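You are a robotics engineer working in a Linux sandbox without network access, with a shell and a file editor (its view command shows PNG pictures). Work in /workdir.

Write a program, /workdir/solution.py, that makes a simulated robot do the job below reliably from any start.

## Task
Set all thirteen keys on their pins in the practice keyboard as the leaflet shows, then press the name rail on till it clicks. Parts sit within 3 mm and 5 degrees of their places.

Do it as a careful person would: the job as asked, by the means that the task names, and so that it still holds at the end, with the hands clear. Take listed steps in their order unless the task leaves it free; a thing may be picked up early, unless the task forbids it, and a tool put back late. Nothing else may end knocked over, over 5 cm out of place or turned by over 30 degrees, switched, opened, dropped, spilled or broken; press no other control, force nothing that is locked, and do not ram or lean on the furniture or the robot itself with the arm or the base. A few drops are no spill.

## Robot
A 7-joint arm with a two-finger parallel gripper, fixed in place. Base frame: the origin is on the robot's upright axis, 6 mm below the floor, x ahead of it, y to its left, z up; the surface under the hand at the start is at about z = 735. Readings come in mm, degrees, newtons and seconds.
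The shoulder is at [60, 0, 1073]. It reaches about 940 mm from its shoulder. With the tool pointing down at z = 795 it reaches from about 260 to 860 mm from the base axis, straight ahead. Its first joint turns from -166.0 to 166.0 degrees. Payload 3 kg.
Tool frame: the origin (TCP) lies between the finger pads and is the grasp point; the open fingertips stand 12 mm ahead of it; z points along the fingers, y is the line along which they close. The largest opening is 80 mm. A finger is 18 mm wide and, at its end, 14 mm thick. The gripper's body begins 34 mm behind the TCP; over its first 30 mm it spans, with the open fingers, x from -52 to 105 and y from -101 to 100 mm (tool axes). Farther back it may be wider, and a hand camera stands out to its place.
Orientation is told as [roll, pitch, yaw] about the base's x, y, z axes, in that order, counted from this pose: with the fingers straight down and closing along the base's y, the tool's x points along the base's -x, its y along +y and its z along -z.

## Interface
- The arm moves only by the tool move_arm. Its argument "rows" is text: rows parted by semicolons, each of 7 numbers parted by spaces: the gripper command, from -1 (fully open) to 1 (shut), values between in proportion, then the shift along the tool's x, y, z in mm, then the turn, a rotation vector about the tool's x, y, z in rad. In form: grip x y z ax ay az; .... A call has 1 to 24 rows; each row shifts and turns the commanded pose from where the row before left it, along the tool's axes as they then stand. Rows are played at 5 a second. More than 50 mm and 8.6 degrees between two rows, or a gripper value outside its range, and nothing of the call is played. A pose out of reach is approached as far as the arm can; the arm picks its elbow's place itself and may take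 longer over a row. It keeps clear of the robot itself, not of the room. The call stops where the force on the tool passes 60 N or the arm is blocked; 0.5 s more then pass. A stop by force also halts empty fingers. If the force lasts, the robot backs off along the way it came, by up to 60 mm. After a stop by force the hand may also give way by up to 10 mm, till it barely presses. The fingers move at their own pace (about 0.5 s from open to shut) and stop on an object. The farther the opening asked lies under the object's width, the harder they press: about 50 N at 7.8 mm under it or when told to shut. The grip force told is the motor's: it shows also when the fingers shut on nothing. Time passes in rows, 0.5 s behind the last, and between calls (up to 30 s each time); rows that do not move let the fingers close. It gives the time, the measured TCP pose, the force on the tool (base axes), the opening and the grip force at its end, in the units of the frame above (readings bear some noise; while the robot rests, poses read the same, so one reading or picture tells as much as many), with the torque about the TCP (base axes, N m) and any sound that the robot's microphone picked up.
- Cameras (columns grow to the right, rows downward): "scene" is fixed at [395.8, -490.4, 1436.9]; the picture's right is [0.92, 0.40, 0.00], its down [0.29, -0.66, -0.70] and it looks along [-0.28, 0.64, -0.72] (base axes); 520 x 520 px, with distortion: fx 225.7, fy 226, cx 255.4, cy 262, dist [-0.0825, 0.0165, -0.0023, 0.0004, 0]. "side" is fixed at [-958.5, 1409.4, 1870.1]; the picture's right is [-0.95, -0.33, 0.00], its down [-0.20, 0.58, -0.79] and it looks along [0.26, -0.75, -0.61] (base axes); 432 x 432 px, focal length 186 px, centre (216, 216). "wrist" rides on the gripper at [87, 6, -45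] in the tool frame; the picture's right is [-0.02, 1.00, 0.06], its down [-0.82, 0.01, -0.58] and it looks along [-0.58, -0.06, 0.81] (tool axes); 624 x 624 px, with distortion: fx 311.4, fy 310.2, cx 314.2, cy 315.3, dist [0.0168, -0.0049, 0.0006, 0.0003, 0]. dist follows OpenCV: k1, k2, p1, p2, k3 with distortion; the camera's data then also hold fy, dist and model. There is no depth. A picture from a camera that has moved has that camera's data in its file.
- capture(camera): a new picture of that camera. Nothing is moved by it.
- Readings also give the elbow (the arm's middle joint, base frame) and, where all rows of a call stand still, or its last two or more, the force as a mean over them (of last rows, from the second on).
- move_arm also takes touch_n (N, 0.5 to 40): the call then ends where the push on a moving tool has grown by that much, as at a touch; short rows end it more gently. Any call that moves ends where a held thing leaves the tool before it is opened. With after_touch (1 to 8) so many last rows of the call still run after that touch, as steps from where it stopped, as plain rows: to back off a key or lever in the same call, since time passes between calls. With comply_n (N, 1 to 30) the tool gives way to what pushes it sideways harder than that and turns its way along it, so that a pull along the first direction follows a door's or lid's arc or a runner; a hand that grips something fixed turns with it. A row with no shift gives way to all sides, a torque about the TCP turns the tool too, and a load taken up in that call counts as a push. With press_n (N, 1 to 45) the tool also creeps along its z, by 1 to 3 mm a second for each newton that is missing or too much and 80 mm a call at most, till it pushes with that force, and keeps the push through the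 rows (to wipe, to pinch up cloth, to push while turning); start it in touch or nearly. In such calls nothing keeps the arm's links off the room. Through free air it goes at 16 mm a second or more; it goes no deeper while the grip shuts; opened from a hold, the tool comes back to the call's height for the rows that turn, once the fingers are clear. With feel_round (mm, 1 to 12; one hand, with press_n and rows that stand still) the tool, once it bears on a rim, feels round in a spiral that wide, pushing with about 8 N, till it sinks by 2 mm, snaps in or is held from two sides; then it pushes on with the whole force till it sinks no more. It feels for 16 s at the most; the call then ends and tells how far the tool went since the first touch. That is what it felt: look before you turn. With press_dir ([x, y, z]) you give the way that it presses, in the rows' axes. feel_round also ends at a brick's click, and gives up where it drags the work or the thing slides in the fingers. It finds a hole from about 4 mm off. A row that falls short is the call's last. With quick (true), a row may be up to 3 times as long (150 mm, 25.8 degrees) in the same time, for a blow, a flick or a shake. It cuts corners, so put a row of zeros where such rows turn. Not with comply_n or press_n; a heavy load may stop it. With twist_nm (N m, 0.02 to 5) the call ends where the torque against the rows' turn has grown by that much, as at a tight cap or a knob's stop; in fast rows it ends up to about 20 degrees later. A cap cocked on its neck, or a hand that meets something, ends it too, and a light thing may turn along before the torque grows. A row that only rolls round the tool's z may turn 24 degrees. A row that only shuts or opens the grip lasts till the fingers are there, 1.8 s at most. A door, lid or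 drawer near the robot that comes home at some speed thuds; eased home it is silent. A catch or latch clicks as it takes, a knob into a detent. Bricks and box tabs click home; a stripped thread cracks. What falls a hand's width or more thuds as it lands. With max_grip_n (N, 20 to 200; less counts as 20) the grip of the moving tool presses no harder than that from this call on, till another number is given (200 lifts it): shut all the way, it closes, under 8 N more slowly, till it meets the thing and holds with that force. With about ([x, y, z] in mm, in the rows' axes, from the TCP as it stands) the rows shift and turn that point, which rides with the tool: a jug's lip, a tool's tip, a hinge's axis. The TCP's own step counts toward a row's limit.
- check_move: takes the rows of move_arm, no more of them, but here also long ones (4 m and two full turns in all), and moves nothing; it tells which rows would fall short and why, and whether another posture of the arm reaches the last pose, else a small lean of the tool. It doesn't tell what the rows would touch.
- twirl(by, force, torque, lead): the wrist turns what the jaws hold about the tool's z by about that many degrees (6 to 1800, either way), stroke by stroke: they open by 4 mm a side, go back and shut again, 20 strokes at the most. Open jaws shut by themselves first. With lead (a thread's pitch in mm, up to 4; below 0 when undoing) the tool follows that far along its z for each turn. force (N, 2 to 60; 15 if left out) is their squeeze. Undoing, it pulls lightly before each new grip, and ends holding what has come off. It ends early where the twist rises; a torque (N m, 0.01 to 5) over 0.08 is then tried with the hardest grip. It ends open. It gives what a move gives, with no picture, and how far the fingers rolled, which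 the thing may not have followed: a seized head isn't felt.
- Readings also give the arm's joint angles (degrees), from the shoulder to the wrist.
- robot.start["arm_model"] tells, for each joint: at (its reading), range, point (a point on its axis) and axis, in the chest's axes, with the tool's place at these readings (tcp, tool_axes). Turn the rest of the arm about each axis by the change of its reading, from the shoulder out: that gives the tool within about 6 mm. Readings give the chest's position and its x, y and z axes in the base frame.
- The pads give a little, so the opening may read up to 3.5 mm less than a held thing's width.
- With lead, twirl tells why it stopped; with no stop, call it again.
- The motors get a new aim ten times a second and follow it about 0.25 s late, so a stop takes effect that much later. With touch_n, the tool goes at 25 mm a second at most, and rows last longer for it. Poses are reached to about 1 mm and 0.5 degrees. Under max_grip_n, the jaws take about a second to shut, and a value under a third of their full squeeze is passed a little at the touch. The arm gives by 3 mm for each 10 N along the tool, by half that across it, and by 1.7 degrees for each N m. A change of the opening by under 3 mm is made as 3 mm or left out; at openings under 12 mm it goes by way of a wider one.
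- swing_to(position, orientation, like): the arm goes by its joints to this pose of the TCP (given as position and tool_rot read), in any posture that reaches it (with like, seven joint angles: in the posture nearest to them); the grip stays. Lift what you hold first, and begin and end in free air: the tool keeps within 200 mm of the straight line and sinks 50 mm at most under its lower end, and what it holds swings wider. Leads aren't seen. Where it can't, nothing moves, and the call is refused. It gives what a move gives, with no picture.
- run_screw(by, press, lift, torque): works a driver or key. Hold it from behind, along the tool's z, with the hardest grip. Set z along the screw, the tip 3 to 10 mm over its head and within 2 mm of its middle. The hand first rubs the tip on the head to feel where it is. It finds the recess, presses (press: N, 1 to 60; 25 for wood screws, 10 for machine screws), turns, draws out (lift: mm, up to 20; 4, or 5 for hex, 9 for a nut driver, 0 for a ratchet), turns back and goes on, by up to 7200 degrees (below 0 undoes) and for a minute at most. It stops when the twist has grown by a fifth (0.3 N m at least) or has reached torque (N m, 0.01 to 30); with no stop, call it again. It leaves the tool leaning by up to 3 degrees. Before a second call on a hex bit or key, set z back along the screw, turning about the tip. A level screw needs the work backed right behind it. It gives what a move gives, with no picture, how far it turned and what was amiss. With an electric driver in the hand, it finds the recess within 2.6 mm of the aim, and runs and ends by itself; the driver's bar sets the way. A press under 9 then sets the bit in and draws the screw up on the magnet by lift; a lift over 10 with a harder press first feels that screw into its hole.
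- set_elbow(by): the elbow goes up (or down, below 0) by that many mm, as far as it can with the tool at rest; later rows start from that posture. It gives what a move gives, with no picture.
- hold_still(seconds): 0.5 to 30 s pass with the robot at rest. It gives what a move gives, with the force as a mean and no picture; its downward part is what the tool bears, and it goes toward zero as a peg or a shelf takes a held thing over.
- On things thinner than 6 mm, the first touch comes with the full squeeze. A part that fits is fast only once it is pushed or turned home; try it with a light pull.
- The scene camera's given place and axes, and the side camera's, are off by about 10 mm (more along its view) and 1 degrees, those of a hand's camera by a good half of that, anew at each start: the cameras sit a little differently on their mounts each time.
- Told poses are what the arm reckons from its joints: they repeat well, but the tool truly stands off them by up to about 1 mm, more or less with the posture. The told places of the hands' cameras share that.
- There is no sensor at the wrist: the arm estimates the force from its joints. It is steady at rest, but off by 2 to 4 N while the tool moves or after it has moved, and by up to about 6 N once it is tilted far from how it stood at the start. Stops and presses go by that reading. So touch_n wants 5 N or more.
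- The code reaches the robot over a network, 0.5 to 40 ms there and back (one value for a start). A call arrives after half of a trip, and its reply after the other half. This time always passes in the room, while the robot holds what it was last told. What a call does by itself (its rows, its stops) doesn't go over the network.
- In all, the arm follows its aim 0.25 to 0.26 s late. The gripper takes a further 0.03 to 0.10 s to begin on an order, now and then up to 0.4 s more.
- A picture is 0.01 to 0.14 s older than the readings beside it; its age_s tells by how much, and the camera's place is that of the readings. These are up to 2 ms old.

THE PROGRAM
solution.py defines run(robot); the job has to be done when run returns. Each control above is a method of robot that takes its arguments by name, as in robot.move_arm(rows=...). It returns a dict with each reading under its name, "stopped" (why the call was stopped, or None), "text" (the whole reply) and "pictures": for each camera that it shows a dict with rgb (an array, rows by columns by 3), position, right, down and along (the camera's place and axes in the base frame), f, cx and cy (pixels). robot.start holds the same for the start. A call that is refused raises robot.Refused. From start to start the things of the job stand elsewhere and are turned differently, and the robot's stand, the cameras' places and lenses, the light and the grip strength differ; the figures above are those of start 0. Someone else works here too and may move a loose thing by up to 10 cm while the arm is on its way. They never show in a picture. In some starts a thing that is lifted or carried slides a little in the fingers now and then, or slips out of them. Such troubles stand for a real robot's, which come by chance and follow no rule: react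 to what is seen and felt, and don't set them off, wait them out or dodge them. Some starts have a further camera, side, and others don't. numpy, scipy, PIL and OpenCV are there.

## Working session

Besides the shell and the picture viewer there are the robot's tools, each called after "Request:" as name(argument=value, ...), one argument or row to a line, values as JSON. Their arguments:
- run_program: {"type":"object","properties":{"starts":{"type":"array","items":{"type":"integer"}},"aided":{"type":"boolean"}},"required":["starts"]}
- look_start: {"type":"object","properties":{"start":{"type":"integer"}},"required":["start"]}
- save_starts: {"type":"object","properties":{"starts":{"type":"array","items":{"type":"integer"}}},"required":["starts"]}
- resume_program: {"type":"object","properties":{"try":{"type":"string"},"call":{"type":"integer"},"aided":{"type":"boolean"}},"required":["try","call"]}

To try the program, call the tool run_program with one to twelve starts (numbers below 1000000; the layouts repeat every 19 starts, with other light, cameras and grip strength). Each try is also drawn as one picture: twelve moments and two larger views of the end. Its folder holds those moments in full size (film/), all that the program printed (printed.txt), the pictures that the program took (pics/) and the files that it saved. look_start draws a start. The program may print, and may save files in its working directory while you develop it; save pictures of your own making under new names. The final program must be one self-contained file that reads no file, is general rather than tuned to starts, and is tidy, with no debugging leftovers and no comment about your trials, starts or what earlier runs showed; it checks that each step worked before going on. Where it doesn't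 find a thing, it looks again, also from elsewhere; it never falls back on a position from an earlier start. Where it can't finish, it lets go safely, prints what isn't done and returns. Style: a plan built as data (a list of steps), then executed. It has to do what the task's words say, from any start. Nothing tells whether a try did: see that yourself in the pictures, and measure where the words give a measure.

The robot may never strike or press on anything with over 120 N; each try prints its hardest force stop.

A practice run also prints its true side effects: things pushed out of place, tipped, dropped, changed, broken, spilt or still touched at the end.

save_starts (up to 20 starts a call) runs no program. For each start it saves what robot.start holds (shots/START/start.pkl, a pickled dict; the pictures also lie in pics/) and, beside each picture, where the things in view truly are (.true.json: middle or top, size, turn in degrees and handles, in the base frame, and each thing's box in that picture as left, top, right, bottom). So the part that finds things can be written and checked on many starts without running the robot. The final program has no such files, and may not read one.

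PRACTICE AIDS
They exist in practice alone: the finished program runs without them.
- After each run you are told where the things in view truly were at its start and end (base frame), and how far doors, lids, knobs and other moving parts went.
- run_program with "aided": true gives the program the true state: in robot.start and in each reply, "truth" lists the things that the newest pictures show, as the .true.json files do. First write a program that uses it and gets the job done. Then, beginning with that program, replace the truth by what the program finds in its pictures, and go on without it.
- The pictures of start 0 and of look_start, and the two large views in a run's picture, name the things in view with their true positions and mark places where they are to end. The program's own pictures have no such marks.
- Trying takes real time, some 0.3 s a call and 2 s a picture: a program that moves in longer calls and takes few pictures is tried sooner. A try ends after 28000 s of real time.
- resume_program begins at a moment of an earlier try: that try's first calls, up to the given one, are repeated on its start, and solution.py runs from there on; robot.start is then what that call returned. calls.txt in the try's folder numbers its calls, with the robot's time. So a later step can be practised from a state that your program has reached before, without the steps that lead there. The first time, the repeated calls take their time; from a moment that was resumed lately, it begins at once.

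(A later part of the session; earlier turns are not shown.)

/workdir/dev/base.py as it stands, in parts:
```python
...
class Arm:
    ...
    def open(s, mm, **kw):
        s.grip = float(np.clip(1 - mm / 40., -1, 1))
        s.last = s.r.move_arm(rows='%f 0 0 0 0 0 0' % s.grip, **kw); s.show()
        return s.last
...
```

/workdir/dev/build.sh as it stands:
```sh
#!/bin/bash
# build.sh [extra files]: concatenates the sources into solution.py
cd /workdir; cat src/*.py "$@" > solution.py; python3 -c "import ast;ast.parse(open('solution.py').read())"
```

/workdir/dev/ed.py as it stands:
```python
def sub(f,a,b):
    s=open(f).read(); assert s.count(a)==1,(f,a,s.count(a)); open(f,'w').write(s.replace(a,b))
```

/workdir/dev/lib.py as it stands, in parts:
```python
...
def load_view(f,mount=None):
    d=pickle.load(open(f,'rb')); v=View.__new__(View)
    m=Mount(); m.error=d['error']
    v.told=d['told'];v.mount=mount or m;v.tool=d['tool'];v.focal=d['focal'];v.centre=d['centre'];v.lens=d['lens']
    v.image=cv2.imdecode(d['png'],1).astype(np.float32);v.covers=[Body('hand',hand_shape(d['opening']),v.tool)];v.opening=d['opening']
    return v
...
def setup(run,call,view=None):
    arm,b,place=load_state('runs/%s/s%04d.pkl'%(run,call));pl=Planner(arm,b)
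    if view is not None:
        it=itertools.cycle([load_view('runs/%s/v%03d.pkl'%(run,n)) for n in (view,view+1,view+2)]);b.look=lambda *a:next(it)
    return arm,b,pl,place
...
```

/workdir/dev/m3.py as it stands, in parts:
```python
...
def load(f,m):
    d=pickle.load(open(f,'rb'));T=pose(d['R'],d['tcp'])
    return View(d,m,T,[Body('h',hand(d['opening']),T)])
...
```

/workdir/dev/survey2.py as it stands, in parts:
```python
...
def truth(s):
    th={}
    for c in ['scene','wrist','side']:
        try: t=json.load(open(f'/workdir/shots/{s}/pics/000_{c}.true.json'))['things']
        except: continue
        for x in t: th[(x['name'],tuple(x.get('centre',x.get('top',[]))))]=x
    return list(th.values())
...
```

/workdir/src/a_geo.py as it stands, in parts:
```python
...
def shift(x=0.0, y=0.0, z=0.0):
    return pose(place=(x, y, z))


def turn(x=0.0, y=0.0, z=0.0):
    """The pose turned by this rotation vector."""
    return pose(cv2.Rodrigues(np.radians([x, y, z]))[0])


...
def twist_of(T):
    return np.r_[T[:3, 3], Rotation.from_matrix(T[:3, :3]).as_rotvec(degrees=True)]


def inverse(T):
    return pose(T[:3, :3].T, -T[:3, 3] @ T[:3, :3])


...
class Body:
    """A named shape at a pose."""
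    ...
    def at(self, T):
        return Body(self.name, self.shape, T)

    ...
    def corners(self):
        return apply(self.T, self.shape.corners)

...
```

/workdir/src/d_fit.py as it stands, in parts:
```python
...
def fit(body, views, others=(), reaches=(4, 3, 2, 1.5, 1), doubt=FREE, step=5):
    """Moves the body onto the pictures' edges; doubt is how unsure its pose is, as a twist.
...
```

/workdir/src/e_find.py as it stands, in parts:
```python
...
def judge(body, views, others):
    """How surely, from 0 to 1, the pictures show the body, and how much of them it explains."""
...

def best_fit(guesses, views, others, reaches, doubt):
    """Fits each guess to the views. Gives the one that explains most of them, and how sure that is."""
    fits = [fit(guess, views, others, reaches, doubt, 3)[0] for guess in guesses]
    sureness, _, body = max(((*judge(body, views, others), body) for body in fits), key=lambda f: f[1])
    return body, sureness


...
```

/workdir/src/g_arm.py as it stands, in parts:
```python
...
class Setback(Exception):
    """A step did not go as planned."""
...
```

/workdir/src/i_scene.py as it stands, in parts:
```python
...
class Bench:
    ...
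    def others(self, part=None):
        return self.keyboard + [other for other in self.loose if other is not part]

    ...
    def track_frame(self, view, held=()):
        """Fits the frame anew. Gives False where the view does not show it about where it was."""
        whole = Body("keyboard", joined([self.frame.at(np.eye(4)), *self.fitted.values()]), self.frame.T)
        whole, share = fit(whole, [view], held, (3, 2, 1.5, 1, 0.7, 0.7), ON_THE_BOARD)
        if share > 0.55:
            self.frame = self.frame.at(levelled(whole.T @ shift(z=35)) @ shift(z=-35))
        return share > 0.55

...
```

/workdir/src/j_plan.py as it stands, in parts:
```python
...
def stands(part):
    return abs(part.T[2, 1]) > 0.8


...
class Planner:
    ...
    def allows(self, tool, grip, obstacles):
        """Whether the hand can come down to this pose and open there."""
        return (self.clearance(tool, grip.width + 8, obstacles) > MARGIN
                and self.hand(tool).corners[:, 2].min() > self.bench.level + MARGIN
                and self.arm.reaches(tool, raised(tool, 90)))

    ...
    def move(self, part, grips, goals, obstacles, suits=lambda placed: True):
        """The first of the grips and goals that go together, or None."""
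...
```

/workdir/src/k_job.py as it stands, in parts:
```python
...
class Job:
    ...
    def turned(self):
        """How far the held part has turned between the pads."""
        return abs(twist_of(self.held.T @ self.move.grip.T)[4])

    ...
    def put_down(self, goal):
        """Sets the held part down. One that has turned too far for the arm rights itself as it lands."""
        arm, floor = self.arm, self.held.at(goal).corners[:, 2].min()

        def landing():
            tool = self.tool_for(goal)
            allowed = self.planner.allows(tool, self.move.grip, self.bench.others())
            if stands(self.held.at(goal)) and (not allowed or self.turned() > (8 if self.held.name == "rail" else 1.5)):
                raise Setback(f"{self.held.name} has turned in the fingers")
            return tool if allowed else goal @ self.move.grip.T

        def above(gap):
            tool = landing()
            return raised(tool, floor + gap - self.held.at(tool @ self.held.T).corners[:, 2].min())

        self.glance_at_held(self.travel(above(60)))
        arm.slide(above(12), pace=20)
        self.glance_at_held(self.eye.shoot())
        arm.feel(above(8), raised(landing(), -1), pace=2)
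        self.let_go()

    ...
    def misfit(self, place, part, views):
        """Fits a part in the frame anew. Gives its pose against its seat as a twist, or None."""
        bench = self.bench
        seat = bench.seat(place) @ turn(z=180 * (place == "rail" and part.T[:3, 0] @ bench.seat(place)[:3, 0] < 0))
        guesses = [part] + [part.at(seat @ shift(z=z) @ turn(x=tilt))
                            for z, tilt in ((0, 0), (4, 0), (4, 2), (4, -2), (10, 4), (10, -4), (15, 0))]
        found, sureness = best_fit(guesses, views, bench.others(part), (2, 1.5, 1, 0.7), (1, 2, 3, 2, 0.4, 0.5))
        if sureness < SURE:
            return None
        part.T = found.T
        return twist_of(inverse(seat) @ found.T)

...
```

```bash
cd /workdir && cat > /tmp/t1.py <<'E'
exec(open('dev/lib.py').read())
A=pickle.load(open('runs/018_start21/truth.pkl','rb'))
last=None
for c,n,t in A:
    if 515<c<540 or 575<c<600:
        x=[{k:v for k,v in e.items() if k in('centre','foot_top_z')} for e in t if e['name'].startswith('sharp') and not (470<e['centre'][0]<520 and e['centre'][2]>785 and e['centre'][2]<792)]
        if x!=last: print(c,n,x)
        last=x
for run in ('017_start29','017_start24','017_start21','017_start26'):
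    adv=[l.split() for l in open('runs/%s/printed.txt'%run) if l.startswith('ADVANCE')]
    L=[l for l in open('runs/%s/printed.txt'%run)]
    view=0
    for i,l in enumerate(L):
        if '[view' in l: view=int(l.split()[1][:-1])
        if l.startswith('ADVANCE'): call=int(l.split()[-3]); first=True
        if l.startswith('inspect') and 'sharp [' in l and first:
            first=False
            arm,b,pl,place=setup(run,call)
            views=[load_view('runs/%s/v%03d.pkl'%(run,n)) for n in (view-1,view)]
            b.loose=[]
            part=Body('sharp',b.shapes['sharp'],b.seat(place))
            for v in views: b.track_frame(v,[part])
            seat=b.seat(place);out=[]
            for z,t in ((0, 0), (4, 0), (4, 2), (4, -2), (10, 4), (10, -4), (15, 0)):
                f=fit(part.at(seat@shift(z=z)@turn(x=t)),views,b.others(),(2, 1.5, 1, 0.7), (1, 2, 3, 2, 0.4, 0.5),3)[0]
                m=twist_of(inverse(seat)@f.T);j=judge(f,views,b.others())
                out.append('%d(%.1f %.1f %.1f)'%(j[1],m[1],m[2],m[3]))
            print(run[4:],place,*out)
E
python3 /tmp/t1.py
```

```text
516 4 [{'centre': [282.0, 325.0, 749.0], 'foot_top_z': [743.0, 755.0]}]
519 5 [{'centre': [281.0, 325.0, 774.0], 'foot_top_z': [761.0, 786.0]}]
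520 5 [{'centre': [559.0, 82.0, 933.0], 'foot_top_z': [840.0, 1026.0]}]
521 5 [{'centre': [583.0, 65.0, 933.0], 'foot_top_z': [841.0, 1025.0]}]
522 5 [{'centre': [583.0, 65.0, 933.0], 'foot_top_z': [842.0, 1025.0]}]
523 5 [{'centre': [582.0, 65.0, 933.0], 'foot_top_z': [841.0, 1025.0]}]
524 5 [{'centre': [583.0, 65.0, 895.0], 'foot_top_z': [804.0, 987.0]}]
526 6 [{'centre': [281.0, 325.0, 988.0], 'foot_top_z': [981.0, 995.0]}]
527 6 [{'centre': [282.0, 324.0, 987.0], 'foot_top_z': [981.0, 994.0]}]
529 6 [{'centre': [282.0, 325.0, 810.0], 'foot_top_z': [803.0, 817.0]}]
531 7 [{'centre': [282.0, 325.0, 762.0], 'foot_top_z': [755.0, 768.0]}]
532 7 [{'centre': [282.0, 325.0, 761.0], 'foot_top_z': [755.0, 768.0]}]
533 8 [{'centre': [282.0, 325.0, 749.0], 'foot_top_z': [743.0, 755.0]}]
579 18 [{'centre': [282.0, 324.0, 779.0], 'foot_top_z': [773.0, 785.0]}]
580 18 [{'centre': [560.0, 82.0, 933.0], 'foot_top_z': [840.0, 1026.0]}]
581 18 [{'centre': [585.0, 64.0, 934.0], 'foot_top_z': [842.0, 1025.0]}]
582 18 [{'centre': [584.0, 63.0, 933.0], 'foot_top_z': [841.0, 1024.0]}]
584 18 [{'centre': [584.0, 63.0, 895.0], 'foot_top_z': [803.0, 987.0]}]
586 19 [{'centre': [282.0, 323.0, 989.0], 'foot_top_z': [982.0, 996.0]}]
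587 19 [{'centre': [282.0, 323.0, 989.0], 'foot_top_z': [981.0, 996.0]}]
589 19 [{'centre': [282.0, 324.0, 810.0], 'foot_top_z': [803.0, 817.0]}]
591 20 [{'centre': [282.0, 324.0, 762.0], 'foot_top_z': [755.0, 768.0]}]
593 21 [{'centre': [283.0, 325.0, 749.0], 'foot_top_z': [743.0, 755.0]}]
start29 C sharp 189(0.5 -0.5 0.2) 160(2.5 1.0 1.6) 153(2.0 1.1 1.8) 146(-0.1 0.6 -0.3) 35(-0.2 9.0 4.6) 29(1.7 8.5 -4.8) 29(0.3 15.7 -1.3)
start29 D sharp 161(-0.3 -0.5 0.3) 160(2.4 0.6 1.6) 157(1.2 0.7 1.9) 135(-0.3 0.7 0.7) 41(-0.5 8.5 4.6) 51(1.7 8.9 -4.0) 27(0.5 14.6 0.2)
start29 D sharp 173(0.2 -0.5 0.2) 152(1.2 1.0 1.7) 152(1.2 1.0 1.8) 164(-1.2 0.8 1.2) 23(0.0 8.1 4.6) 43(1.1 9.1 -4.5) 28(-0.3 16.1 -0.9)
start29 F sharp 192(0.9 -0.8 0.3) 161(1.6 0.8 2.0) 158(1.5 0.8 2.0) 126(-0.8 1.9 -0.6) 34(-0.3 9.0 4.1) 49(0.4 10.4 -3.6) 22(-0.5 15.7 0.2)
start29 G sharp 190(0.3 -0.8 0.3) 163(2.8 0.6 1.6) 155(1.4 0.6 2.0) 145(-1.1 0.9 0.0) 39(-0.6 9.1 4.5) 45(1.1 9.4 -4.5) 37(0.4 15.6 -0.1)
start29 A sharp 196(0.6 -0.8 0.3) 163(1.7 0.8 1.8) 167(1.4 0.8 1.9) 147(-1.7 1.3 0.8) 37(1.1 6.5 5.8) 56(2.4 8.9 -4.4) 44(0.0 15.1 -0.0)
start24 C sharp 160(-0.8 -0.6 0.5) 137(2.2 0.9 1.7) 135(1.1 1.0 2.0) 141(-0.4 -0.1 0.0) 16(-0.3 6.7 6.0) 20(1.7 8.7 -4.2) 13(0.7 13.9 -0.2)
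start24 D sharp 157(0.0 -0.3 0.3) 141(0.7 1.5 2.0) 141(0.6 1.5 2.0) 122(-0.1 1.3 1.5) 39(0.7 6.6 5.9) 11(0.5 9.4 -4.4) -5(-0.3 14.5 0.0)
start24 F sharp 162(-0.5 -0.1 0.3) 134(1.7 1.5 1.7) 141(0.3 1.5 2.1) 161(-0.5 -0.0 0.3) 22(0.8 6.0 6.2) 43(2.3 8.8 -4.0) -7(-0.1 14.1 -0.1)
start24 G sharp 142(0.5 -0.4 0.3) 130(1.7 1.3 1.9) 138(1.5 1.2 2.1) 130(-1.5 1.1 0.5) 30(1.3 6.5 5.7) 30(0.8 10.3 -3.6) 7(0.7 13.9 0.2)
start24 A sharp 137(-1.0 0.7 1.1) 139(2.0 1.1 1.8) 140(2.0 1.1 1.8) 137(-1.1 0.8 1.0) 25(1.8 6.1 5.7) 37(1.4 10.0 -3.6) 26(0.5 15.5 0.2)
start24 G sharp 145(0.3 0.2 0.1) 135(1.0 1.8 1.9) 136(1.2 1.6 2.0) 141(0.2 0.5 -0.1) 47(1.2 6.9 5.4) 36(0.9 10.4 -3.7) 9(0.6 14.2 0.1)
start24 A sharp 151(0.9 -0.2 0.2) 146(1.5 1.5 1.7) 147(1.5 1.4 1.7) 135(-1.3 1.3 1.1) 40(1.8 6.0 5.7) 29(1.3 9.7 -3.8) 9(0.9 14.0 0.6)
start24 A sharp 159(0.9 0.2 0.1) 149(1.4 1.9 1.6) 149(1.4 1.8 1.7) 127(-1.3 1.8 1.2) 42(1.9 6.1 5.7) 28(1.2 9.8 -4.0) 16(0.9 14.2 0.4)
start24 A sharp 155(0.8 -0.1 0.2) 149(1.2 1.6 1.7) 150(1.2 1.6 1.7) 126(-1.4 1.5 1.2) 38(1.5 6.1 5.5) 12(1.6 9.3 -4.2) 14(0.7 14.2 0.7)
start21 C sharp 130(0.7 -0.8 0.3) 108(1.3 1.0 2.1) 110(1.4 0.8 2.2) 113(0.2 0.2 -0.1) 29(1.5 6.1 6.0) 25(1.2 9.8 -3.7) 24(0.1 16.1 0.2)
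start21 D sharp 134(0.6 -0.5 0.4) 113(1.0 1.5 2.1) 112(1.1 1.5 2.1) 137(0.4 -0.2 0.3) 25(1.4 6.1 6.1) 26(1.0 9.8 -3.7) 20(-0.0 15.8 0.0)
start21 F sharp 148(-0.9 -1.0 0.6) 113(2.3 0.3 1.9) 103(1.2 0.4 2.2) 108(-1.8 0.7 0.2) 2(-0.2 9.1 4.4) 24(0.2 10.9 -4.4) 19(-0.5 16.7 -0.1)
start21 G sharp 126(-0.2 -0.7 0.6) 105(2.2 0.7 1.9) 113(-0.1 0.9 2.6) 129(-0.1 -0.5 0.4) 17(1.3 6.2 5.9) 24(2.3 10.0 -4.4) 44(-0.6 17.4 -0.2)
start21 A sharp 138(-0.9 -0.8 0.4) 113(1.7 0.9 1.8) 124(-0.4 1.1 2.4) 69(-1.6 2.0 0.8) 22(2.0 5.9 5.8) 33(1.5 8.7 -3.9) 0(0.1 15.6 -0.6)
start26 C sharp 201(0.1 -0.4 0.1) 167(2.6 1.0 1.4) 165(1.0 1.1 1.8) 177(-0.8 0.7 0.0) 51(2.8 6.8 5.6) 84(1.3 9.3 -3.7) 60(0.7 14.6 -0.7)
start26 D sharp 199(0.1 -0.5 0.2) 163(2.9 0.8 1.5) 169(2.2 0.8 1.7) 178(-0.9 0.7 -0.0) 36(1.5 7.9 4.8) 64(1.6 8.9 -4.2) 59(-0.0 15.6 -1.3)
start26 F sharp 212(0.6 -0.5 0.2) 164(2.3 0.8 1.6) 170(1.4 1.0 1.9) 211(0.8 -0.5 0.1) 59(1.3 6.3 5.5) 87(1.6 9.2 -3.9) 39(0.7 14.5 -0.8)
start26 G sharp 196(0.3 -0.5 0.2) 174(2.6 0.7 1.6) 173(2.3 0.8 1.6) 201(0.3 -0.4 0.1) 53(1.8 6.7 5.7) 92(1.2 9.4 -3.7) 55(0.6 15.6 0.5)
start26 A sharp 198(0.5 -0.6 0.2) 179(2.4 0.7 1.6) 173(1.3 0.8 1.9) 170(-0.4 0.5 0.1) 41(0.4 10.1 4.4) 98(1.6 9.5 -3.8) 68(1.3 14.9 0.2)
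```

```bash
cd /workdir && python3 - <<'E'
exec(open('dev/ed.py').read())
sub('src/k_job.py','''        """Sets the held part down. One that has turned too far for the arm rights itself as it lands."""
        arm, floor = self.arm, self.held.at(goal).corners[:, 2].min()
''','''        """Sets the held part down. One that has turned too far for the arm rights itself as it lands."""
        arm, floor = self.arm, self.held.at(goal).corners[:, 2].min()
        balanced = stands(self.held.at(goal)) and self.held.name != "rail"  # finer than a picture can tell
''')
sub('src/k_job.py','''            allowed = self.planner.allows(tool, self.move.grip, self.bench.others())
            if stands(self.held.at(goal)) and (not allowed or self.turned() > (8 if self.held.name == "rail" else 1.5)):
                raise Setback(f"{self.held.name} has turned in the fingers")
            return tool if allowed else goal @ self.move.grip.T
''','''            if not balanced and self.planner.allows(tool, self.move.grip, self.bench.others()):
                return tool
            if stands(self.held.at(goal)) and self.turned() > 1.5:
                raise Setback(f"{self.held.name} has turned in the fingers")
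            return goal @ self.move.grip.T
''')
sub('src/e_find.py','''def best_fit(guesses, views, others, reaches, doubt):
    """Fits each guess to the views. Gives the one that explains most of them, and how sure that is."""
    fits = [fit(guess, views, others, reaches, doubt, 3)[0] for guess in guesses]
    sureness, _, body = max(((*judge(body, views, others), body) for body in fits), key=lambda f: f[1])
    return body, sureness
''','''def best_fit(guesses, views, others, reaches, doubt, favour=1.0):
    """Fits each guess to the views. Gives the one that explains most of them, and how sure that is.

    The first guess counts favour times as much.
    """
    fits = [fit(guess, views, others, reaches, doubt, 3)[0] for guess in guesses]
    sureness, explained = np.transpose([judge(body, views, others) for body in fits])
    explained[0] *= favour
    return fits[explained.argmax()], sureness[explained.argmax()]
''')
sub('src/k_job.py','''        guesses = [part] + [part.at(seat @ shift(z=z) @ turn(x=tilt))
                            for z, tilt in ((0, 0), (4, 0), (4, 2), (4, -2), (10, 4), (10, -4), (15, 0))]
        found, sureness = best_fit(guesses, views, bench.others(part), (2, 1.5, 1, 0.7), (1, 2, 3, 2, 0.4, 0.5))
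''','''        guesses = [part.at(seat @ shift(z=z) @ turn(x=tilt))
                   for z, tilt in ((0, 0), (4, 0), (4, 2), (4, -2), (7, 0), (10, 4), (10, -4), (15, 0))]
        found, sureness = best_fit(guesses + [part], views, bench.others(part),
                                   (2, 1.5, 1, 0.7), (1, 2, 3, 2, 0.4, 0.5), favour=1.2)
''')
E
sed -n '/guesses = \[part for score/,/found.append(part)/p' src/e_find.py
```

```text
        guesses = [part for score, part in guesses[:7] if score > max(0.6, guesses[0][0] - 0.12)]
        fits = [fit(part, near, known + found, (3, 2, 1.5, 1), (3, 3, 3, 2, 8, 2))[0] for part in guesses
                if part.corners[:, 2].min() > level - BOARD_THICKNESS - 5]
        verdicts = [(*judge(part, near, known + found), part) for part in fits]
        if verdicts:
            sureness, _, part = max(verdicts, key=lambda verdict: verdict[1])
            if part.name == "sharp":  # its bar looks the same four ways round
                bar = shift(*(part.shape.low[0] + part.shape.high[0]) / 2)
                twins = [part.at(part.T @ bar @ posture @ inverse(bar)) for posture in POSTURES[::2]]
                part, sureness = best_fit(twins, near, known + found, (2, 1), (2,) * 6)
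            if sureness > SURE and kind_of(part.name) in wanted and not overlaps(part, known + found):
                wanted.remove(kind_of(part.name))
                found.append(part)
```

```bash
cd /workdir && dev/build.sh dev/dbg.py dev/dbg2.py
```

```text
(no output)
```

Request:
run_program(
  starts=[0,25,27,30,31,32,33,34,35,36,37],
  aided=true,
)

```text
start 0: the program ran to its end; ended at 1327 s after 854 calls; force stops 0; side effects: none; picture: runs/019_start0/film.png
truly, at the start (base frame, mm): key frame middle [342.0, 458.0, 777.0], turned -59.0 degrees; red dot key middle [495.0, 251.0, 754.0], turned -55.0 degrees; orange dot key middle [180.0, 703.0, 754.0], turned -55.0 degrees; yellow dot key middle [423.0, 311.0, 754.0], turned 121.0 degrees; green dot key middle [275.0, 580.0, 754.0], turned 121.0 degrees; teal dot key middle [573.0, 140.0, 754.0], turned -55.0 degrees; blue dot key middle [523.0, 211.0, 754.0], turned -55.0 degrees; purple dot key middle [130.0, 776.0, 754.0], turned -55.0 degrees; wide red dot key middle [207.0, 665.0, 754.0], turned -55.0 degrees; sharp key middle [233.0, 628.0, 760.0], turned 125.0 degrees; sharp key middle [478.0, 302.0, 760.0], turned 125.0 degrees; sharp key middle [155.0, 740.0, 760.0], turned -55.0 degrees; sharp key middle [548.0, 177.0, 760.0], turned -55.0 degrees; sharp key middle [212.0, 336.0, 760.0], turned 48.0 degrees; name rail middle [336.0, 138.0, 754.0], turned 121.0 degrees; keyboard project board middle [322.0, 438.0, 740.0], turned -55.0 degrees
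truly, at the end (base frame, mm): key frame middle [343.0, 458.0, 777.0], turned -59.0 degrees; red dot key middle [307.0, 527.0, 783.0], turned -59.0 degrees; orange dot key middle [318.0, 508.0, 783.0], turned -59.0 degrees; yellow dot key middle [330.0, 489.0, 783.0], turned -59.0 degrees; green dot key middle [340.0, 470.0, 783.0], turned -59.0 degrees; teal dot key middle [352.0, 451.0, 783.0], turned -59.0 degrees; blue dot key middle [364.0, 432.0, 783.0], turned -59.0 degrees; purple dot key middle [375.0, 413.0, 783.0], turned -59.0 degrees; wide red dot key middle [387.0, 394.0, 783.0], turned -59.0 degrees; sharp key middle [346.0, 510.0, 788.0], turned -59.0 degrees; sharp key middle [392.0, 432.0, 788.0], turned -59.0 degrees; sharp key middle [331.0, 532.0, 788.0], turned -59.0 degrees; sharp key middle [366.0, 476.0, 788.0], turned -59.0 degrees; sharp key middle [379.0, 454.0, 788.0], turned -59.0 degrees; name rail middle [378.0, 480.0, 810.0], turned -59.0 degrees; keyboard project board middle [323.0, 438.0, 740.0], turned -55.0 degrees

start 25: the program ran to its end; ended at 910 s after 556 calls; force stops 0; side effects: none; picture: runs/019_start25/film.png
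truly, at the start (base frame, mm): key frame middle [379.0, 468.0, 765.0], turned -57.0 degrees; red dot key middle [532.0, 250.0, 742.0], turned -56.0 degrees; orange dot key middle [220.0, 711.0, 742.0], turned -56.0 degrees; yellow dot key middle [285.0, 587.0, 742.0], turned -59.0 degrees; green dot key middle [472.0, 331.0, 742.0], turned -63.0 degrees; teal dot key middle [608.0, 137.0, 742.0], turned -56.0 degrees; blue dot key middle [559.0, 210.0, 742.0], turned -56.0 degrees; purple dot key middle [170.0, 785.0, 742.0], turned -56.0 degrees; wide red dot key middle [247.0, 672.0, 742.0], turned -56.0 degrees; sharp key middle [273.0, 635.0, 748.0], turned 124.0 degrees; sharp key middle [507.0, 288.0, 748.0], turned 124.0 degrees; sharp key middle [196.0, 749.0, 748.0], turned -56.0 degrees; sharp key middle [584.0, 174.0, 748.0], turned -56.0 degrees; sharp key middle [246.0, 332.0, 748.0], turned 43.0 degrees; name rail middle [396.0, 150.0, 745.0], turned -40.0 degrees
truly, at the end (base frame, mm): key frame middle [380.0, 469.0, 765.0], turned -57.0 degrees; red dot key middle [340.0, 539.0, 771.0], turned -57.0 degrees; orange dot key middle [353.0, 520.0, 771.0], turned -57.0 degrees; yellow dot key middle [365.0, 500.0, 771.0], turned -57.0 degrees; green dot key middle [378.0, 481.0, 771.0], turned -58.0 degrees; teal dot key middle [390.0, 462.0, 771.0], turned -57.0 degrees; blue dot key middle [403.0, 442.0, 771.0], turned -57.0 degrees; purple dot key middle [415.0, 423.0, 771.0], turned -57.0 degrees; wide red dot key middle [428.0, 404.0, 771.0], turned -57.0 degrees; sharp key middle [403.0, 487.0, 777.0], turned -58.0 degrees; sharp key middle [381.0, 522.0, 777.0], turned -57.0 degrees; sharp key middle [367.0, 545.0, 777.0], turned -57.0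 degrees; sharp key middle [418.0, 466.0, 777.0], turned -57.0 degrees; sharp key middle [432.0, 444.0, 777.0], turned -57.0 degrees; name rail middle [416.0, 492.0, 800.0], turned -57.0 degrees; keyboard project board middle [361.0, 442.0, 727.0], turned -56.0 degrees

start 27: the program ran to its end; ended at 1475 s after 931 calls; force stops 0; side effects: none; picture: runs/019_start27/film.png
truly, at the start (base frame, mm): key frame middle [397.0, 537.0, 761.0], turned -42.0 degrees; red dot key middle [573.0, 336.0, 739.0], turned -48.0 degrees; orange dot key middle [204.0, 743.0, 739.0], turned -48.0 degrees; yellow dot key middle [503.0, 393.0, 739.0], turned 131.0 degrees; green dot key middle [302.0, 634.0, 739.0], turned -46.0 degrees; teal dot key middle [664.0, 236.0, 739.0], turned -48.0 degrees; blue dot key middle [606.0, 300.0, 739.0], turned -48.0 degrees; purple dot key middle [144.0, 809.0, 739.0], turned -48.0 degrees; wide red dot key middle [235.0, 709.0, 739.0], turned -48.0 degrees; sharp key middle [267.0, 657.0, 745.0], turned 128.0 degrees; sharp key middle [532.0, 362.0, 745.0], turned 129.0 degrees; sharp key middle [175.0, 777.0, 745.0], turned -48.0 degrees; sharp key middle [635.0, 269.0, 745.0], turned -48.0 degrees; sharp key middle [177.0, 491.0, 745.0], turned -153.0 degrees; name rail middle [537.0, 148.0, 739.0], turned -38.0 degrees; keyboard project board middle [380.0, 500.0, 724.0], turned -48.0 degrees
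truly, at the end (base frame, mm): key frame middle [397.0, 538.0, 761.0], turned -42.0 degrees; red dot key middle [343.0, 592.0, 767.0], turned -42.0 degrees; orange dot key middle [359.0, 578.0, 767.0], turned -42.0 degrees; yellow dot key middle [376.0, 563.0, 767.0], turned -42.0 degrees; green dot key middle [391.0, 548.0, 767.0], turned -42.0 degrees; teal dot key middle [408.0, 534.0, 767.0], turned -42.0 degrees; blue dot key middle [425.0, 519.0, 767.0], turned -42.0 degrees; purple dot key middle [441.0, 504.0, 767.0], turned -42.0 degrees; wide red dot key middle [457.0, 490.0, 767.0], turned -42.0 degrees; sharp key middle [365.0, 604.0, 773.0], turned -42.0 degrees; sharp key middle [414.0, 561.0, 773.0], turned -42.0 degrees; sharp key middle [385.0, 586.0, 773.0], turned -42.0 degrees; sharp key middle [433.0, 544.0, 773.0], turned -42.0 degrees; sharp key middle [451.0, 527.0, 773.0], turned -42.0 degrees; name rail middle [425.0, 568.0, 794.0], turned 138.0 degrees; keyboard project board middle [380.0, 501.0, 724.0], turned -48.0 degrees

start 30: the program ran to its end; ended at 1536 s after 933 calls; force stops 0; side effects: none; picture: runs/019_start30/film.png
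truly, at the start (base frame, mm): key frame middle [368.0, 406.0, 773.0], turned -63.0 degrees; red dot key middle [486.0, 192.0, 750.0], turned -60.0 degrees; orange dot key middle [260.0, 554.0, 750.0], turned -55.0 degrees; yellow dot key middle [419.0, 260.0, 750.0], turned 114.0 degrees; green dot key middle [194.0, 692.0, 750.0], turned 120.0 degrees; teal dot key middle [557.0, 69.0, 750.0], turned -60.0 degrees; blue dot key middle [512.0, 148.0, 750.0], turned -60.0 degrees; purple dot key middle [149.0, 770.0, 750.0], turned -60.0 degrees; wide red dot key middle [220.0, 648.0, 750.0], turned -60.0 degrees; sharp key middle [244.0, 608.0, 756.0], turned -60.0 degrees; sharp key middle [449.0, 241.0, 756.0], turned 110.0 degrees; sharp key middle [173.0, 731.0, 756.0], turned -60.0 degrees; sharp key middle [535.0, 110.0, 756.0], turned -60.0 degrees; sharp key middle [195.0, 308.0, 756.0], turned 25.0 degrees; name rail middle [346.0, 91.0, 750.0], turned -47.0 degrees; keyboard project board middle [323.0, 402.0, 736.0], turned -60.0 degrees
truly, at the end (base frame, mm): key frame middle [368.0, 406.0, 773.0], turned -63.0 degrees; red dot key middle [338.0, 477.0, 778.0], turned -63.0 degrees; orange dot key middle [347.0, 457.0, 778.0], turned -63.0 degrees; yellow dot key middle [357.0, 437.0, 778.0], turned -63.0 degrees; green dot key middle [366.0, 417.0, 778.0], turned -63.0 degrees; teal dot key middle [377.0, 398.0, 778.0], turned -63.0 degrees; blue dot key middle [386.0, 378.0, 778.0], turned -63.0 degrees; purple dot key middle [396.0, 359.0, 778.0], turned -63.0 degrees; wide red dot key middle [406.0, 339.0, 778.0], turned -64.0 degrees; sharp key middle [362.0, 479.0, 784.0], turned -63.0 degrees; sharp key middle [414.0, 376.0, 784.0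], turned -63.0 degrees; sharp key middle [375.0, 456.0, 784.0], turned -63.0 degrees; sharp key middle [403.0, 399.0, 784.0], turned -63.0 degrees; sharp key middle [392.0, 421.0, 784.0], turned -63.0 degrees; name rail middle [405.0, 425.0, 806.0], turned -63.0 degrees; keyboard project board middle [323.0, 402.0, 736.0], turned -60.0 degrees

start 31: the program ran to its end; ended at 807 s after 620 calls; force stops 0; side effects: none; picture: runs/019_start31/film.png
truly, at the start (base frame, mm): key frame middle [302.0, 413.0, 779.0], turned -56.0 degrees; red dot key middle [480.0, 219.0, 755.0], turned -52.0 degrees; orange dot key middle [143.0, 651.0, 755.0], turned -52.0 degrees; yellow dot key middle [425.0, 288.0, 755.0], turned 128.0 degrees; green dot key middle [245.0, 550.0, 755.0], turned 120.0 degrees; teal dot key middle [623.0, 2.0, 747.0], turned -28.0 degrees; blue dot key middle [509.0, 181.0, 755.0], turned -52.0 degrees; purple dot key middle [89.0, 720.0, 755.0], turned -52.0 degrees; wide red dot key middle [171.0, 614.0, 755.0], turned -52.0 degrees; sharp key middle [197.0, 564.0, 761.0], turned 119.0 degrees; sharp key middle [462.0, 262.0, 761.0], turned 133.0 degrees; sharp key middle [116.0, 686.0, 761.0], turned -52.0 degrees; sharp key middle [536.0, 148.0, 761.0], turned -52.0 degrees; sharp key middle [188.0, 280.0, 761.0], turned 26.0 degrees; name rail middle [357.0, 112.0, 758.0], turned 125.0 degrees; keyboard project board middle [298.0, 395.0, 740.0], turned -52.0 degrees
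truly, at the end (base frame, mm): key frame middle [302.0, 413.0, 779.0], turned -56.0 degrees; red dot key middle [262.0, 482.0, 784.0], turned -56.0 degrees; orange dot key middle [143.0, 651.0, 755.0], turned -52.0 degrees; yellow dot key middle [425.0, 288.0, 755.0], turned 128.0 degrees; green dot key middle [245.0, 550.0, 755.0], turned 120.0 degrees; teal dot key middle [25.0, 540.0, 861.0], turned 4.0 degrees; blue dot key middle [509.0, 181.0, 755.0], turned -52.0 degrees; purple dot key middle [89.0, 720.0, 755.0], turned -52.0 degrees; wide red dot key middle [171.0, 614.0, 755.0], turned -52.0 degrees; sharp key middle [197.0, 564.0, 761.0], turned 119.0 degrees; sharp key middle [462.0, 262.0, 761.0], turned 133.0 degrees; sharp key middle [116.0, 686.0, 761.0], turned -52.0 degrees; sharp key middle [536.0, 148.0, 761.0], turned -52.0 degrees; sharp key middle [188.0, 280.0, 761.0], turned 26.0 degrees; name rail middle [357.0, 112.0, 758.0], turned 125.0 degrees; keyboard project board middle [298.0, 395.0, 740.0], turned -52.0 degrees

start 32: the program ran to its end; ended at 718 s after 462 calls; force stops 0; side effects: none; picture: runs/019_start32/film.png
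truly, at the start (base frame, mm): key frame middle [527.0, 354.0, 769.0], turned -66.0 degrees; red dot key middle [596.0, 101.0, 745.0], turned -78.0 degrees; orange dot key middle [472.0, 662.0, 745.0], turned -78.0 degrees; yellow dot key middle [607.0, 52.0, 745.0], turned -77.0 degrees; green dot key middle [433.0, 45.0, 745.0], turned 13.0 degrees; teal dot key middle [627.0, -37.0, 745.0], turned -78.0 degrees; blue dot key middle [585.0, 194.0, 745.0], turned -73.0 degrees; purple dot key middle [452.0, 752.0, 745.0], turned -78.0 degrees; wide red dot key middle [482.0, 614.0, 745.0], turned -78.0 degrees; sharp key middle [493.0, 569.0, 751.0], turned 102.0 degrees; sharp key middle [595.0, 158.0, 751.0], turned 107.0 degrees; sharp key middle [463.0, 707.0, 751.0], turned -78.0 degrees; sharp key middle [618.0, 8.0, 751.0], turned -78.0 degrees; sharp key middle [364.0, 296.0, 751.0], turned 14.0 degrees; name rail middle [494.0, 530.0, 748.0], turned 14.0 degrees; keyboard project board middle [508.0, 350.0, 730.0], turned -78.0 degrees
truly, at the end (base frame, mm): key frame middle [527.0, 354.0, 769.0], turned -66.0 degrees; red dot key middle [498.0, 429.0, 775.0], turned -66.0 degrees; orange dot key middle [508.0, 409.0, 775.0], turned -65.0 degrees; yellow dot key middle [517.0, 387.0, 775.0], turned -66.0 degrees; green dot key middle [527.0, 367.0, 775.0], turned -66.0 degrees; teal dot key middle [536.0, 345.0, 775.0], turned -66.0 degrees; blue dot key middle [545.0, 324.0, 775.0], turned -65.0 degrees; purple dot key middle [555.0, 303.0, 775.0], turned -65.0 degrees; wide red dot key middle [565.0, 282.0, 775.0], turned -66.0 degrees; sharp key middle [574.0, 321.0, 781.0], turned -65.0 degrees; sharp key middle [564.0, 345.0, 781.0], turned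 -65.0 degrees; sharp key middle [536.0, 406.0, 781.0], turned -65.0 degrees; sharp key middle [525.0, 432.0, 781.0], turned -66.0 degrees; sharp key middle [553.0, 369.0, 781.0], turned -65.0 degrees; name rail middle [567.0, 372.0, 803.0], turned 114.0 degrees; keyboard project board middle [508.0, 350.0, 730.0], turned -78.0 degrees

start 33: the program ran to its end; ended at 1311 s after 792 calls; force stops 0; side effects: none; picture: runs/019_start33/film.png
truly, at the start (base frame, mm): key frame middle [669.0, 22.0, 776.0], turned -98.0 degrees; red dot key middle [625.0, -221.0, 753.0], turned -98.0 degrees; orange dot key middle [703.0, 324.0, 753.0], turned -98.0 degrees; yellow dot key middle [671.0, 191.0, 753.0], turned 77.0 degrees; green dot key middle [636.0, -123.0, 753.0], turned -97.0 degrees; teal dot key middle [579.0, -436.0, 745.0], turned -90.0 degrees; blue dot key middle [618.0, -269.0, 753.0], turned -98.0 degrees; purple dot key middle [471.0, -206.0, 753.0], turned 8.0 degrees; wide red dot key middle [697.0, 278.0, 753.0], turned -98.0 degrees; sharp key middle [695.0, 222.0, 759.0], turned 80.0 degrees; sharp key middle [648.0, -173.0, 759.0], turned -93.0 degrees; sharp key middle [711.0, 368.0, 759.0], turned -98.0 degrees; sharp key middle [613.0, -311.0, 759.0], turned -98.0 degrees; sharp key middle [493.0, 68.0, 759.0], turned -11.0 degrees; name rail middle [557.0, 340.0, 756.0], turned 80.0 degrees; keyboard project board middle [628.0, 33.0, 738.0], turned -98.0 degrees
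truly, at the end (base frame, mm): key frame middle [670.0, 22.0, 776.0], turned -98.0 degrees; red dot key middle [686.0, 99.0, 782.0], turned -98.0 degrees; orange dot key middle [683.0, 77.0, 782.0], turned -98.0 degrees; yellow dot key middle [679.0, 55.0, 782.0], turned -98.0 degrees; green dot key middle [676.0, 32.0, 782.0], turned -98.0 degrees; teal dot key middle [673.0, 10.0, 782.0], turned -98.0 degrees; blue dot key middle [670.0, -13.0, 782.0], turned -98.0 degrees; purple dot key middle [667.0, -35.0, 782.0], turned -98.0 degrees; wide red dot key middle [663.0, -57.0, 782.0], turned -98.0 degrees; sharp key middle [709.0, 87.0, 788.0], turned -98.0 degrees; sharp key middle [693.0, -31.0, 788.0], turned -98.0 degrees; sharp key middle [699.0, 21.0, 788.0], turned -98.0 degrees; sharp key middle [695.0, -5.0, 788.0], turned -98.0 degrees; sharp key middle [705.0, 60.0, 788.0], turned -98.0 degrees; name rail middle [712.0, 16.0, 810.0], turned -98.0 degrees; keyboard project board middle [628.0, 33.0, 738.0], turned -98.0 degrees

start 34: the program ran to its end; ended at 1211 s after 768 calls; force stops 0; side effects: none; picture: runs/019_start34/film.png
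truly, at the start (base frame, mm): key frame middle [499.0, 300.0, 783.0], turned -72.0 degrees; red dot key middle [573.0, 56.0, 759.0], turned -76.0 degrees; orange dot key middle [437.0, 587.0, 759.0], turned -76.0 degrees; yellow dot key middle [423.0, -4.0, 759.0], turned 12.0 degrees; green dot key middle [489.0, 451.0, 759.0], turned -77.0 degrees; teal dot key middle [659.0, -143.0, 750.0], turned -82.0 degrees; blue dot key middle [585.0, 10.0, 759.0], turned -76.0 degrees; purple dot key middle [415.0, 672.0, 759.0], turned -76.0 degrees; wide red dot key middle [448.0, 542.0, 759.0], turned -76.0 degrees; sharp key middle [460.0, 486.0, 765.0], turned 99.0 degrees; sharp key middle [550.0, 109.0, 765.0], turned -76.0 degrees; sharp key middle [427.0, 630.0, 765.0], turned -76.0 degrees; sharp key middle [597.0, -32.0, 765.0], turned -76.0 degrees; sharp key middle [292.0, 319.0, 765.0], turned 14.0 degrees; name rail middle [555.0, 157.0, 762.0], turned -163.0 degrees
truly, at the end (base frame, mm): key frame middle [500.0, 300.0, 783.0], turned -72.0 degrees; red dot key middle [478.0, 379.0, 788.0], turned -72.0 degrees; orange dot key middle [486.0, 357.0, 788.0], turned -72.0 degrees; yellow dot key middle [493.0, 335.0, 788.0], turned -72.0 degrees; green dot key middle [501.0, 313.0, 788.0], turned -72.0 degrees; teal dot key middle [508.0, 291.0, 788.0], turned -72.0 degrees; blue dot key middle [515.0, 269.0, 788.0], turned -72.0 degrees; purple dot key middle [522.0, 247.0, 788.0], turned -72.0 degrees; wide red dot key middle [530.0, 225.0, 788.0], turned -71.0 degrees; sharp key middle [515.0, 352.0, 794.0], turned -72.0 degrees; sharp key middle [527.0, 314.0, 794.0], turned -72.0 degrees; sharp key middle [536.0, 288.0, 794.0], turned -71.0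 degrees; sharp key middle [506.0, 379.0, 794.0], turned -72.0 degrees; sharp key middle [544.0, 262.0, 794.0], turned -72.0 degrees; name rail middle [541.0, 314.0, 817.0], turned 108.0 degrees; keyboard project board middle [477.0, 291.0, 744.0], turned -76.0 degrees

start 35: the program ran to its end; ended at 1219 s after 626 calls; force stops 0; side effects: none; picture: runs/019_start35/film.png
truly, at the start (base frame, mm): key frame middle [311.0, 515.0, 780.0], turned -53.0 degrees; red dot key middle [479.0, 307.0, 756.0], turned -52.0 degrees; orange dot key middle [137.0, 752.0, 756.0], turned -52.0 degrees; yellow dot key middle [439.0, 384.0, 756.0], turned 125.0 degrees; green dot key middle [227.0, 657.0, 756.0], turned 119.0 degrees; teal dot key middle [563.0, 197.0, 756.0], turned -52.0 degrees; blue dot key middle [509.0, 267.0, 756.0], turned -52.0 degrees; purple dot key middle [81.0, 824.0, 756.0], turned -52.0 degrees; wide red dot key middle [166.0, 714.0, 756.0], turned -52.0 degrees; sharp key middle [194.0, 679.0, 762.0], turned 128.0 degrees; sharp key middle [450.0, 359.0, 762.0], turned 121.0 degrees; sharp key middle [109.0, 789.0, 762.0], turned -52.0 degrees; sharp key middle [537.0, 233.0, 762.0], turned -52.0 degrees; sharp key middle [193.0, 384.0, 762.0], turned 32.0 degrees; name rail middle [327.0, 185.0, 756.0], turned -44.0 degrees
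truly, at the end (base frame, mm): key frame middle [311.0, 515.0, 780.0], turned -53.0 degrees; red dot key middle [479.0, 307.0, 756.0], turned -52.0 degrees; orange dot key middle [137.0, 752.0, 756.0], turned -52.0 degrees; yellow dot key middle [372.0, 236.0, 756.0], turned -143.0 degrees; green dot key middle [227.0, 657.0, 756.0], turned 119.0 degrees; teal dot key middle [563.0, 197.0, 756.0], turned -52.0 degrees; blue dot key middle [509.0, 267.0, 756.0], turned -52.0 degrees; purple dot key middle [81.0, 824.0, 756.0], turned -52.0 degrees; wide red dot key middle [166.0, 714.0, 756.0], turned -52.0 degrees; sharp key middle [194.0, 679.0, 762.0], turned 128.0 degrees; sharp key middle [450.0, 359.0, 762.0], turned 121.0 degrees; sharp key middle [109.0, 789.0, 762.0], turned -52.0 degrees; sharp key middle [537.0, 233.0, 762.0], turned -52.0 degrees; sharp key middle [193.0, 384.0, 762.0], turned 32.0 degrees; name rail middle [327.0, 185.0, 756.0], turned -44.0 degrees; keyboard project board middle [296.0, 490.0, 741.0], turned -52.0 degrees

start 36: the simulator could not run this start; take another

start 37: the program ran to its end; ended at 938 s after 595 calls; force stops 0; side effects: none; picture: runs/019_start37/film.png
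truly, at the start (base frame, mm): key frame middle [345.0, 424.0, 778.0], turned -48.0 degrees; red dot key middle [511.0, 239.0, 754.0], turned -49.0 degrees; orange dot key middle [545.0, 200.0, 754.0], turned 131.0 degrees; yellow dot key middle [62.0, 774.0, 754.0], turned 133.0 degrees; green dot key middle [601.0, 86.0, 754.0], turned -54.0 degrees; teal dot key middle [210.0, 562.0, 754.0], turned -54.0 degrees; blue dot key middle [113.0, 676.0, 754.0], turned 132.0 degrees; purple dot key middle [451.0, 309.0, 754.0], turned 132.0 degrees; wide red dot key middle [161.0, 646.0, 754.0], turned -49.0 degrees; sharp key middle [198.0, 606.0, 760.0], turned -53.0 degrees; sharp key middle [468.0, 279.0, 760.0], turned 134.0 degrees; sharp key middle [98.0, 720.0, 760.0], turned -49.0 degrees; sharp key middle [576.0, 166.0, 760.0], turned -49.0 degrees; sharp key middle [189.0, 327.0, 760.0], turned 34.0 degrees; name rail middle [354.0, 152.0, 754.0], turned 140.0 degrees
truly, at the end (base frame, mm): key frame middle [345.0, 425.0, 778.0], turned -48.0 degrees; red dot key middle [296.0, 487.0, 784.0], turned -48.0 degrees; orange dot key middle [311.0, 470.0, 784.0], turned -48.0 degrees; yellow dot key middle [326.0, 453.0, 784.0], turned -48.0 degrees; green dot key middle [341.0, 436.0, 784.0], turned -48.0 degrees; teal dot key middle [356.0, 419.0, 784.0], turned -48.0 degrees; blue dot key middle [372.0, 402.0, 784.0], turned -48.0 degrees; purple dot key middle [386.0, 384.0, 784.0], turned -49.0 degrees; wide red dot key middle [401.0, 368.0, 784.0], turned -48.0 degrees; sharp key middle [320.0, 496.0, 789.0], turned -48.0 degrees; sharp key middle [400.0, 408.0, 789.0], turned -48.0 degrees; sharp key middle [338.0, 476.0, 789.0], turned -48.0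 degrees; sharp key middle [366.0, 447.0, 789.0], turned -48.0 degrees; sharp key middle [383.0, 427.0, 789.0], turned -48.0 degrees; name rail middle [377.0, 453.0, 812.0], turned -48.0 degrees; keyboard project board middle [311.0, 421.0, 739.0], turned -49.0 degrees
```

```bash
cd /workdir; cat > dev/log2.py <<'E'
import sys,re
for r in sys.argv[1:]:
    L=[l.rstrip() for l in open(r+'/printed.txt') if l.strip()]
    out=[];cur=None;blocks=[]
    for l in L:
        if l.startswith('ADVANCE'):
            w=l.split(); cur=[' '.join(w[1:-4]).replace(' sharp','#')+'@'+w[-3]+'/'+w[-1]]; blocks.append(cur); continue
        if cur is None:
            if l.startswith('take_stock') and 'missing []' not in l: out.append(l[:l.index(']')+1])
            if l.startswith(('Stopp','CRASH')): out.append(l[:100])
            continue
        if l.startswith('PICK'):
            g=eval(l[l.index('goal')+5:]); n=l[5:l.index(' grip')]
            cur.append('' if abs(g[0])<110 and abs(g[1])<60 else ('stand ' if g[2]>80 else 'lay ')+n)
        elif l.startswith('drag'): cur.append('drag '+l.split()[1])
        elif l.startswith('press'): cur.append('press')
        elif re.match(r'^([A-G]( sharp)?|high C|rail):',l): cur.append('!'+re.sub(r'the arm stopped: stopped in row \d+: |; the comm.*','',l.split(':',1)[1].strip())[:45])
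        elif l.startswith('take_stock') and 'missing []' not in l: cur.append(l[11:l.index(']')+1])
        elif l.startswith(('glance_at_held False','track_frame False')): cur.append(l.split()[0]+'?')
        elif re.match(r'Stopp|CRASH|\w+Error|END',l): cur.append(l[:50])
    print('==',r,*out)
    print(' | '.join(b[0]+' '+', '.join(filter(None,b[1:])) for b in blocks if any(b[1:])))
E
python3 dev/log2.py runs/019_start{0,25,27,30,31,32,33,34,35,37}
```

```text
== runs/019_start0
C@72/20 !the held thing left the tool | F@177/48 drag F | high C@323/85 stand high C | high C@359/92 lay high C, !high C is no longer where it was, missing ['natural'] | high C@398/101 missing ['natural'], stand high C | high C@530/132 lay high C | rail@741/185 stand rail | rail@777/192 lay rail | rail@812/199 press, END real 2369
== runs/019_start25
E@128/34 drag E | A#@428/114 !the held thing left the tool | rail@505/134 press, END real 1897
== runs/019_start27
E@119/35 !E is no longer where it was | F@188/53 drag F | high C@331/93 stand high C, !high C has turned in the fingers | high C@403/107 stand high C | high C@435/114 lay high C, !high C is no longer where it was, missing ['natural'] | high C@475/123 lay high C | high C@543/140 stand high C | high C@576/147 lay high C, !high C is no longer where it was | high C@612/156 lay high C, !high C is no longer where it was | rail@825/211 stand rail | rail@857/218 lay rail | rail@892/225 press, END real 2603
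== runs/019_start30
high C@251/69 stand high C | high C@283/76 lay high C, !high C is no longer where it was | high C@326/85 stand high C, !high C is no longer where it was | high C@370/95 lay high C, !high C is no longer where it was, missing ['natural'] | high C@405/104 missing ['natural'], stand high C, !high C is no longer where it was | high C@545/137 stand high C | high C@577/144 lay high C | rail@777/197 stand rail, !rail is no longer where it was | rail@821/207 stand rail | rail@856/214 lay rail | rail@890/221 press, END real 2698
== runs/019_start31
D@94/27 stand D, glance_at_held? | D@129/34 !no way to take hold of D | D@162/42 !no way to take hold of D | D@195/50 !no way to take hold of D | D@229/58 !no way to take hold of D | D@263/66 !no way to take hold of D | D@298/74 !no way to take hold of D | D@333/82 !no way to take hold of D | D@367/90 !no way to take hold of D | D@401/98 !no way to take hold of D | D@435/106 !no way to take hold of D | D@469/114 !no way to take hold of D | D@503/122 !no way to take hold of D | D@537/130 !no way to take hold of D | D@572/138 !no way to take hold of D | D@606/146 !no way to take hold of D, Stopped: D could not be seated. Not done: seat D; , END real 987
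== runs/019_start32
rail@421/116 press, END real 1503
== runs/019_start33
E@137/39 lay E | F@197/53 drag F | high C@363/101 stand high C | high C@399/108 lay high C, !high C is no longer where it was, missing ['natural'] | high C@441/118 stand high C | high C@516/135 lay high C | rail@747/200 press, END real 2482
== runs/019_start34
G@171/48 !G is no longer where it was | high C@270/76 stand high C | high C@302/83 !no way to take hold of high C | high C@338/91 lay high C, !high C is no longer where it was, missing ['natural'] | high C@378/101 missing ['natural'], missing ['natural'], !high C is not to be seen | rail@669/177 drag rail | rail@716/187 press, END real 2300
== runs/019_start35
C@76/21 lay C | C@108/28 !no way to take hold of C | C@145/36 !no way to take hold of C | C@181/44 !no way to take hold of C | C@217/52 !no way to take hold of C | C@253/60 !no way to take hold of C | C@289/68 !no way to take hold of C | C@325/76 !no way to take hold of C | C@361/84 !no way to take hold of C | C@397/92 !no way to take hold of C | C@433/100 !no way to take hold of C | C@469/108 !no way to take hold of C | C@505/116 !no way to take hold of C | C@541/124 !no way to take hold of C | C@577/132 !no way to take hold of C | C@613/140 !no way to take hold of C, Stopped: C could not be seated. Not done: seat C; , END real 3166
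== runs/019_start37
F@155/42 !F is no longer where it was | A#@411/112 !the held thing left the tool | rail@480/130 stand rail | rail@516/137 lay rail | rail@552/144 press, END real 1822
```

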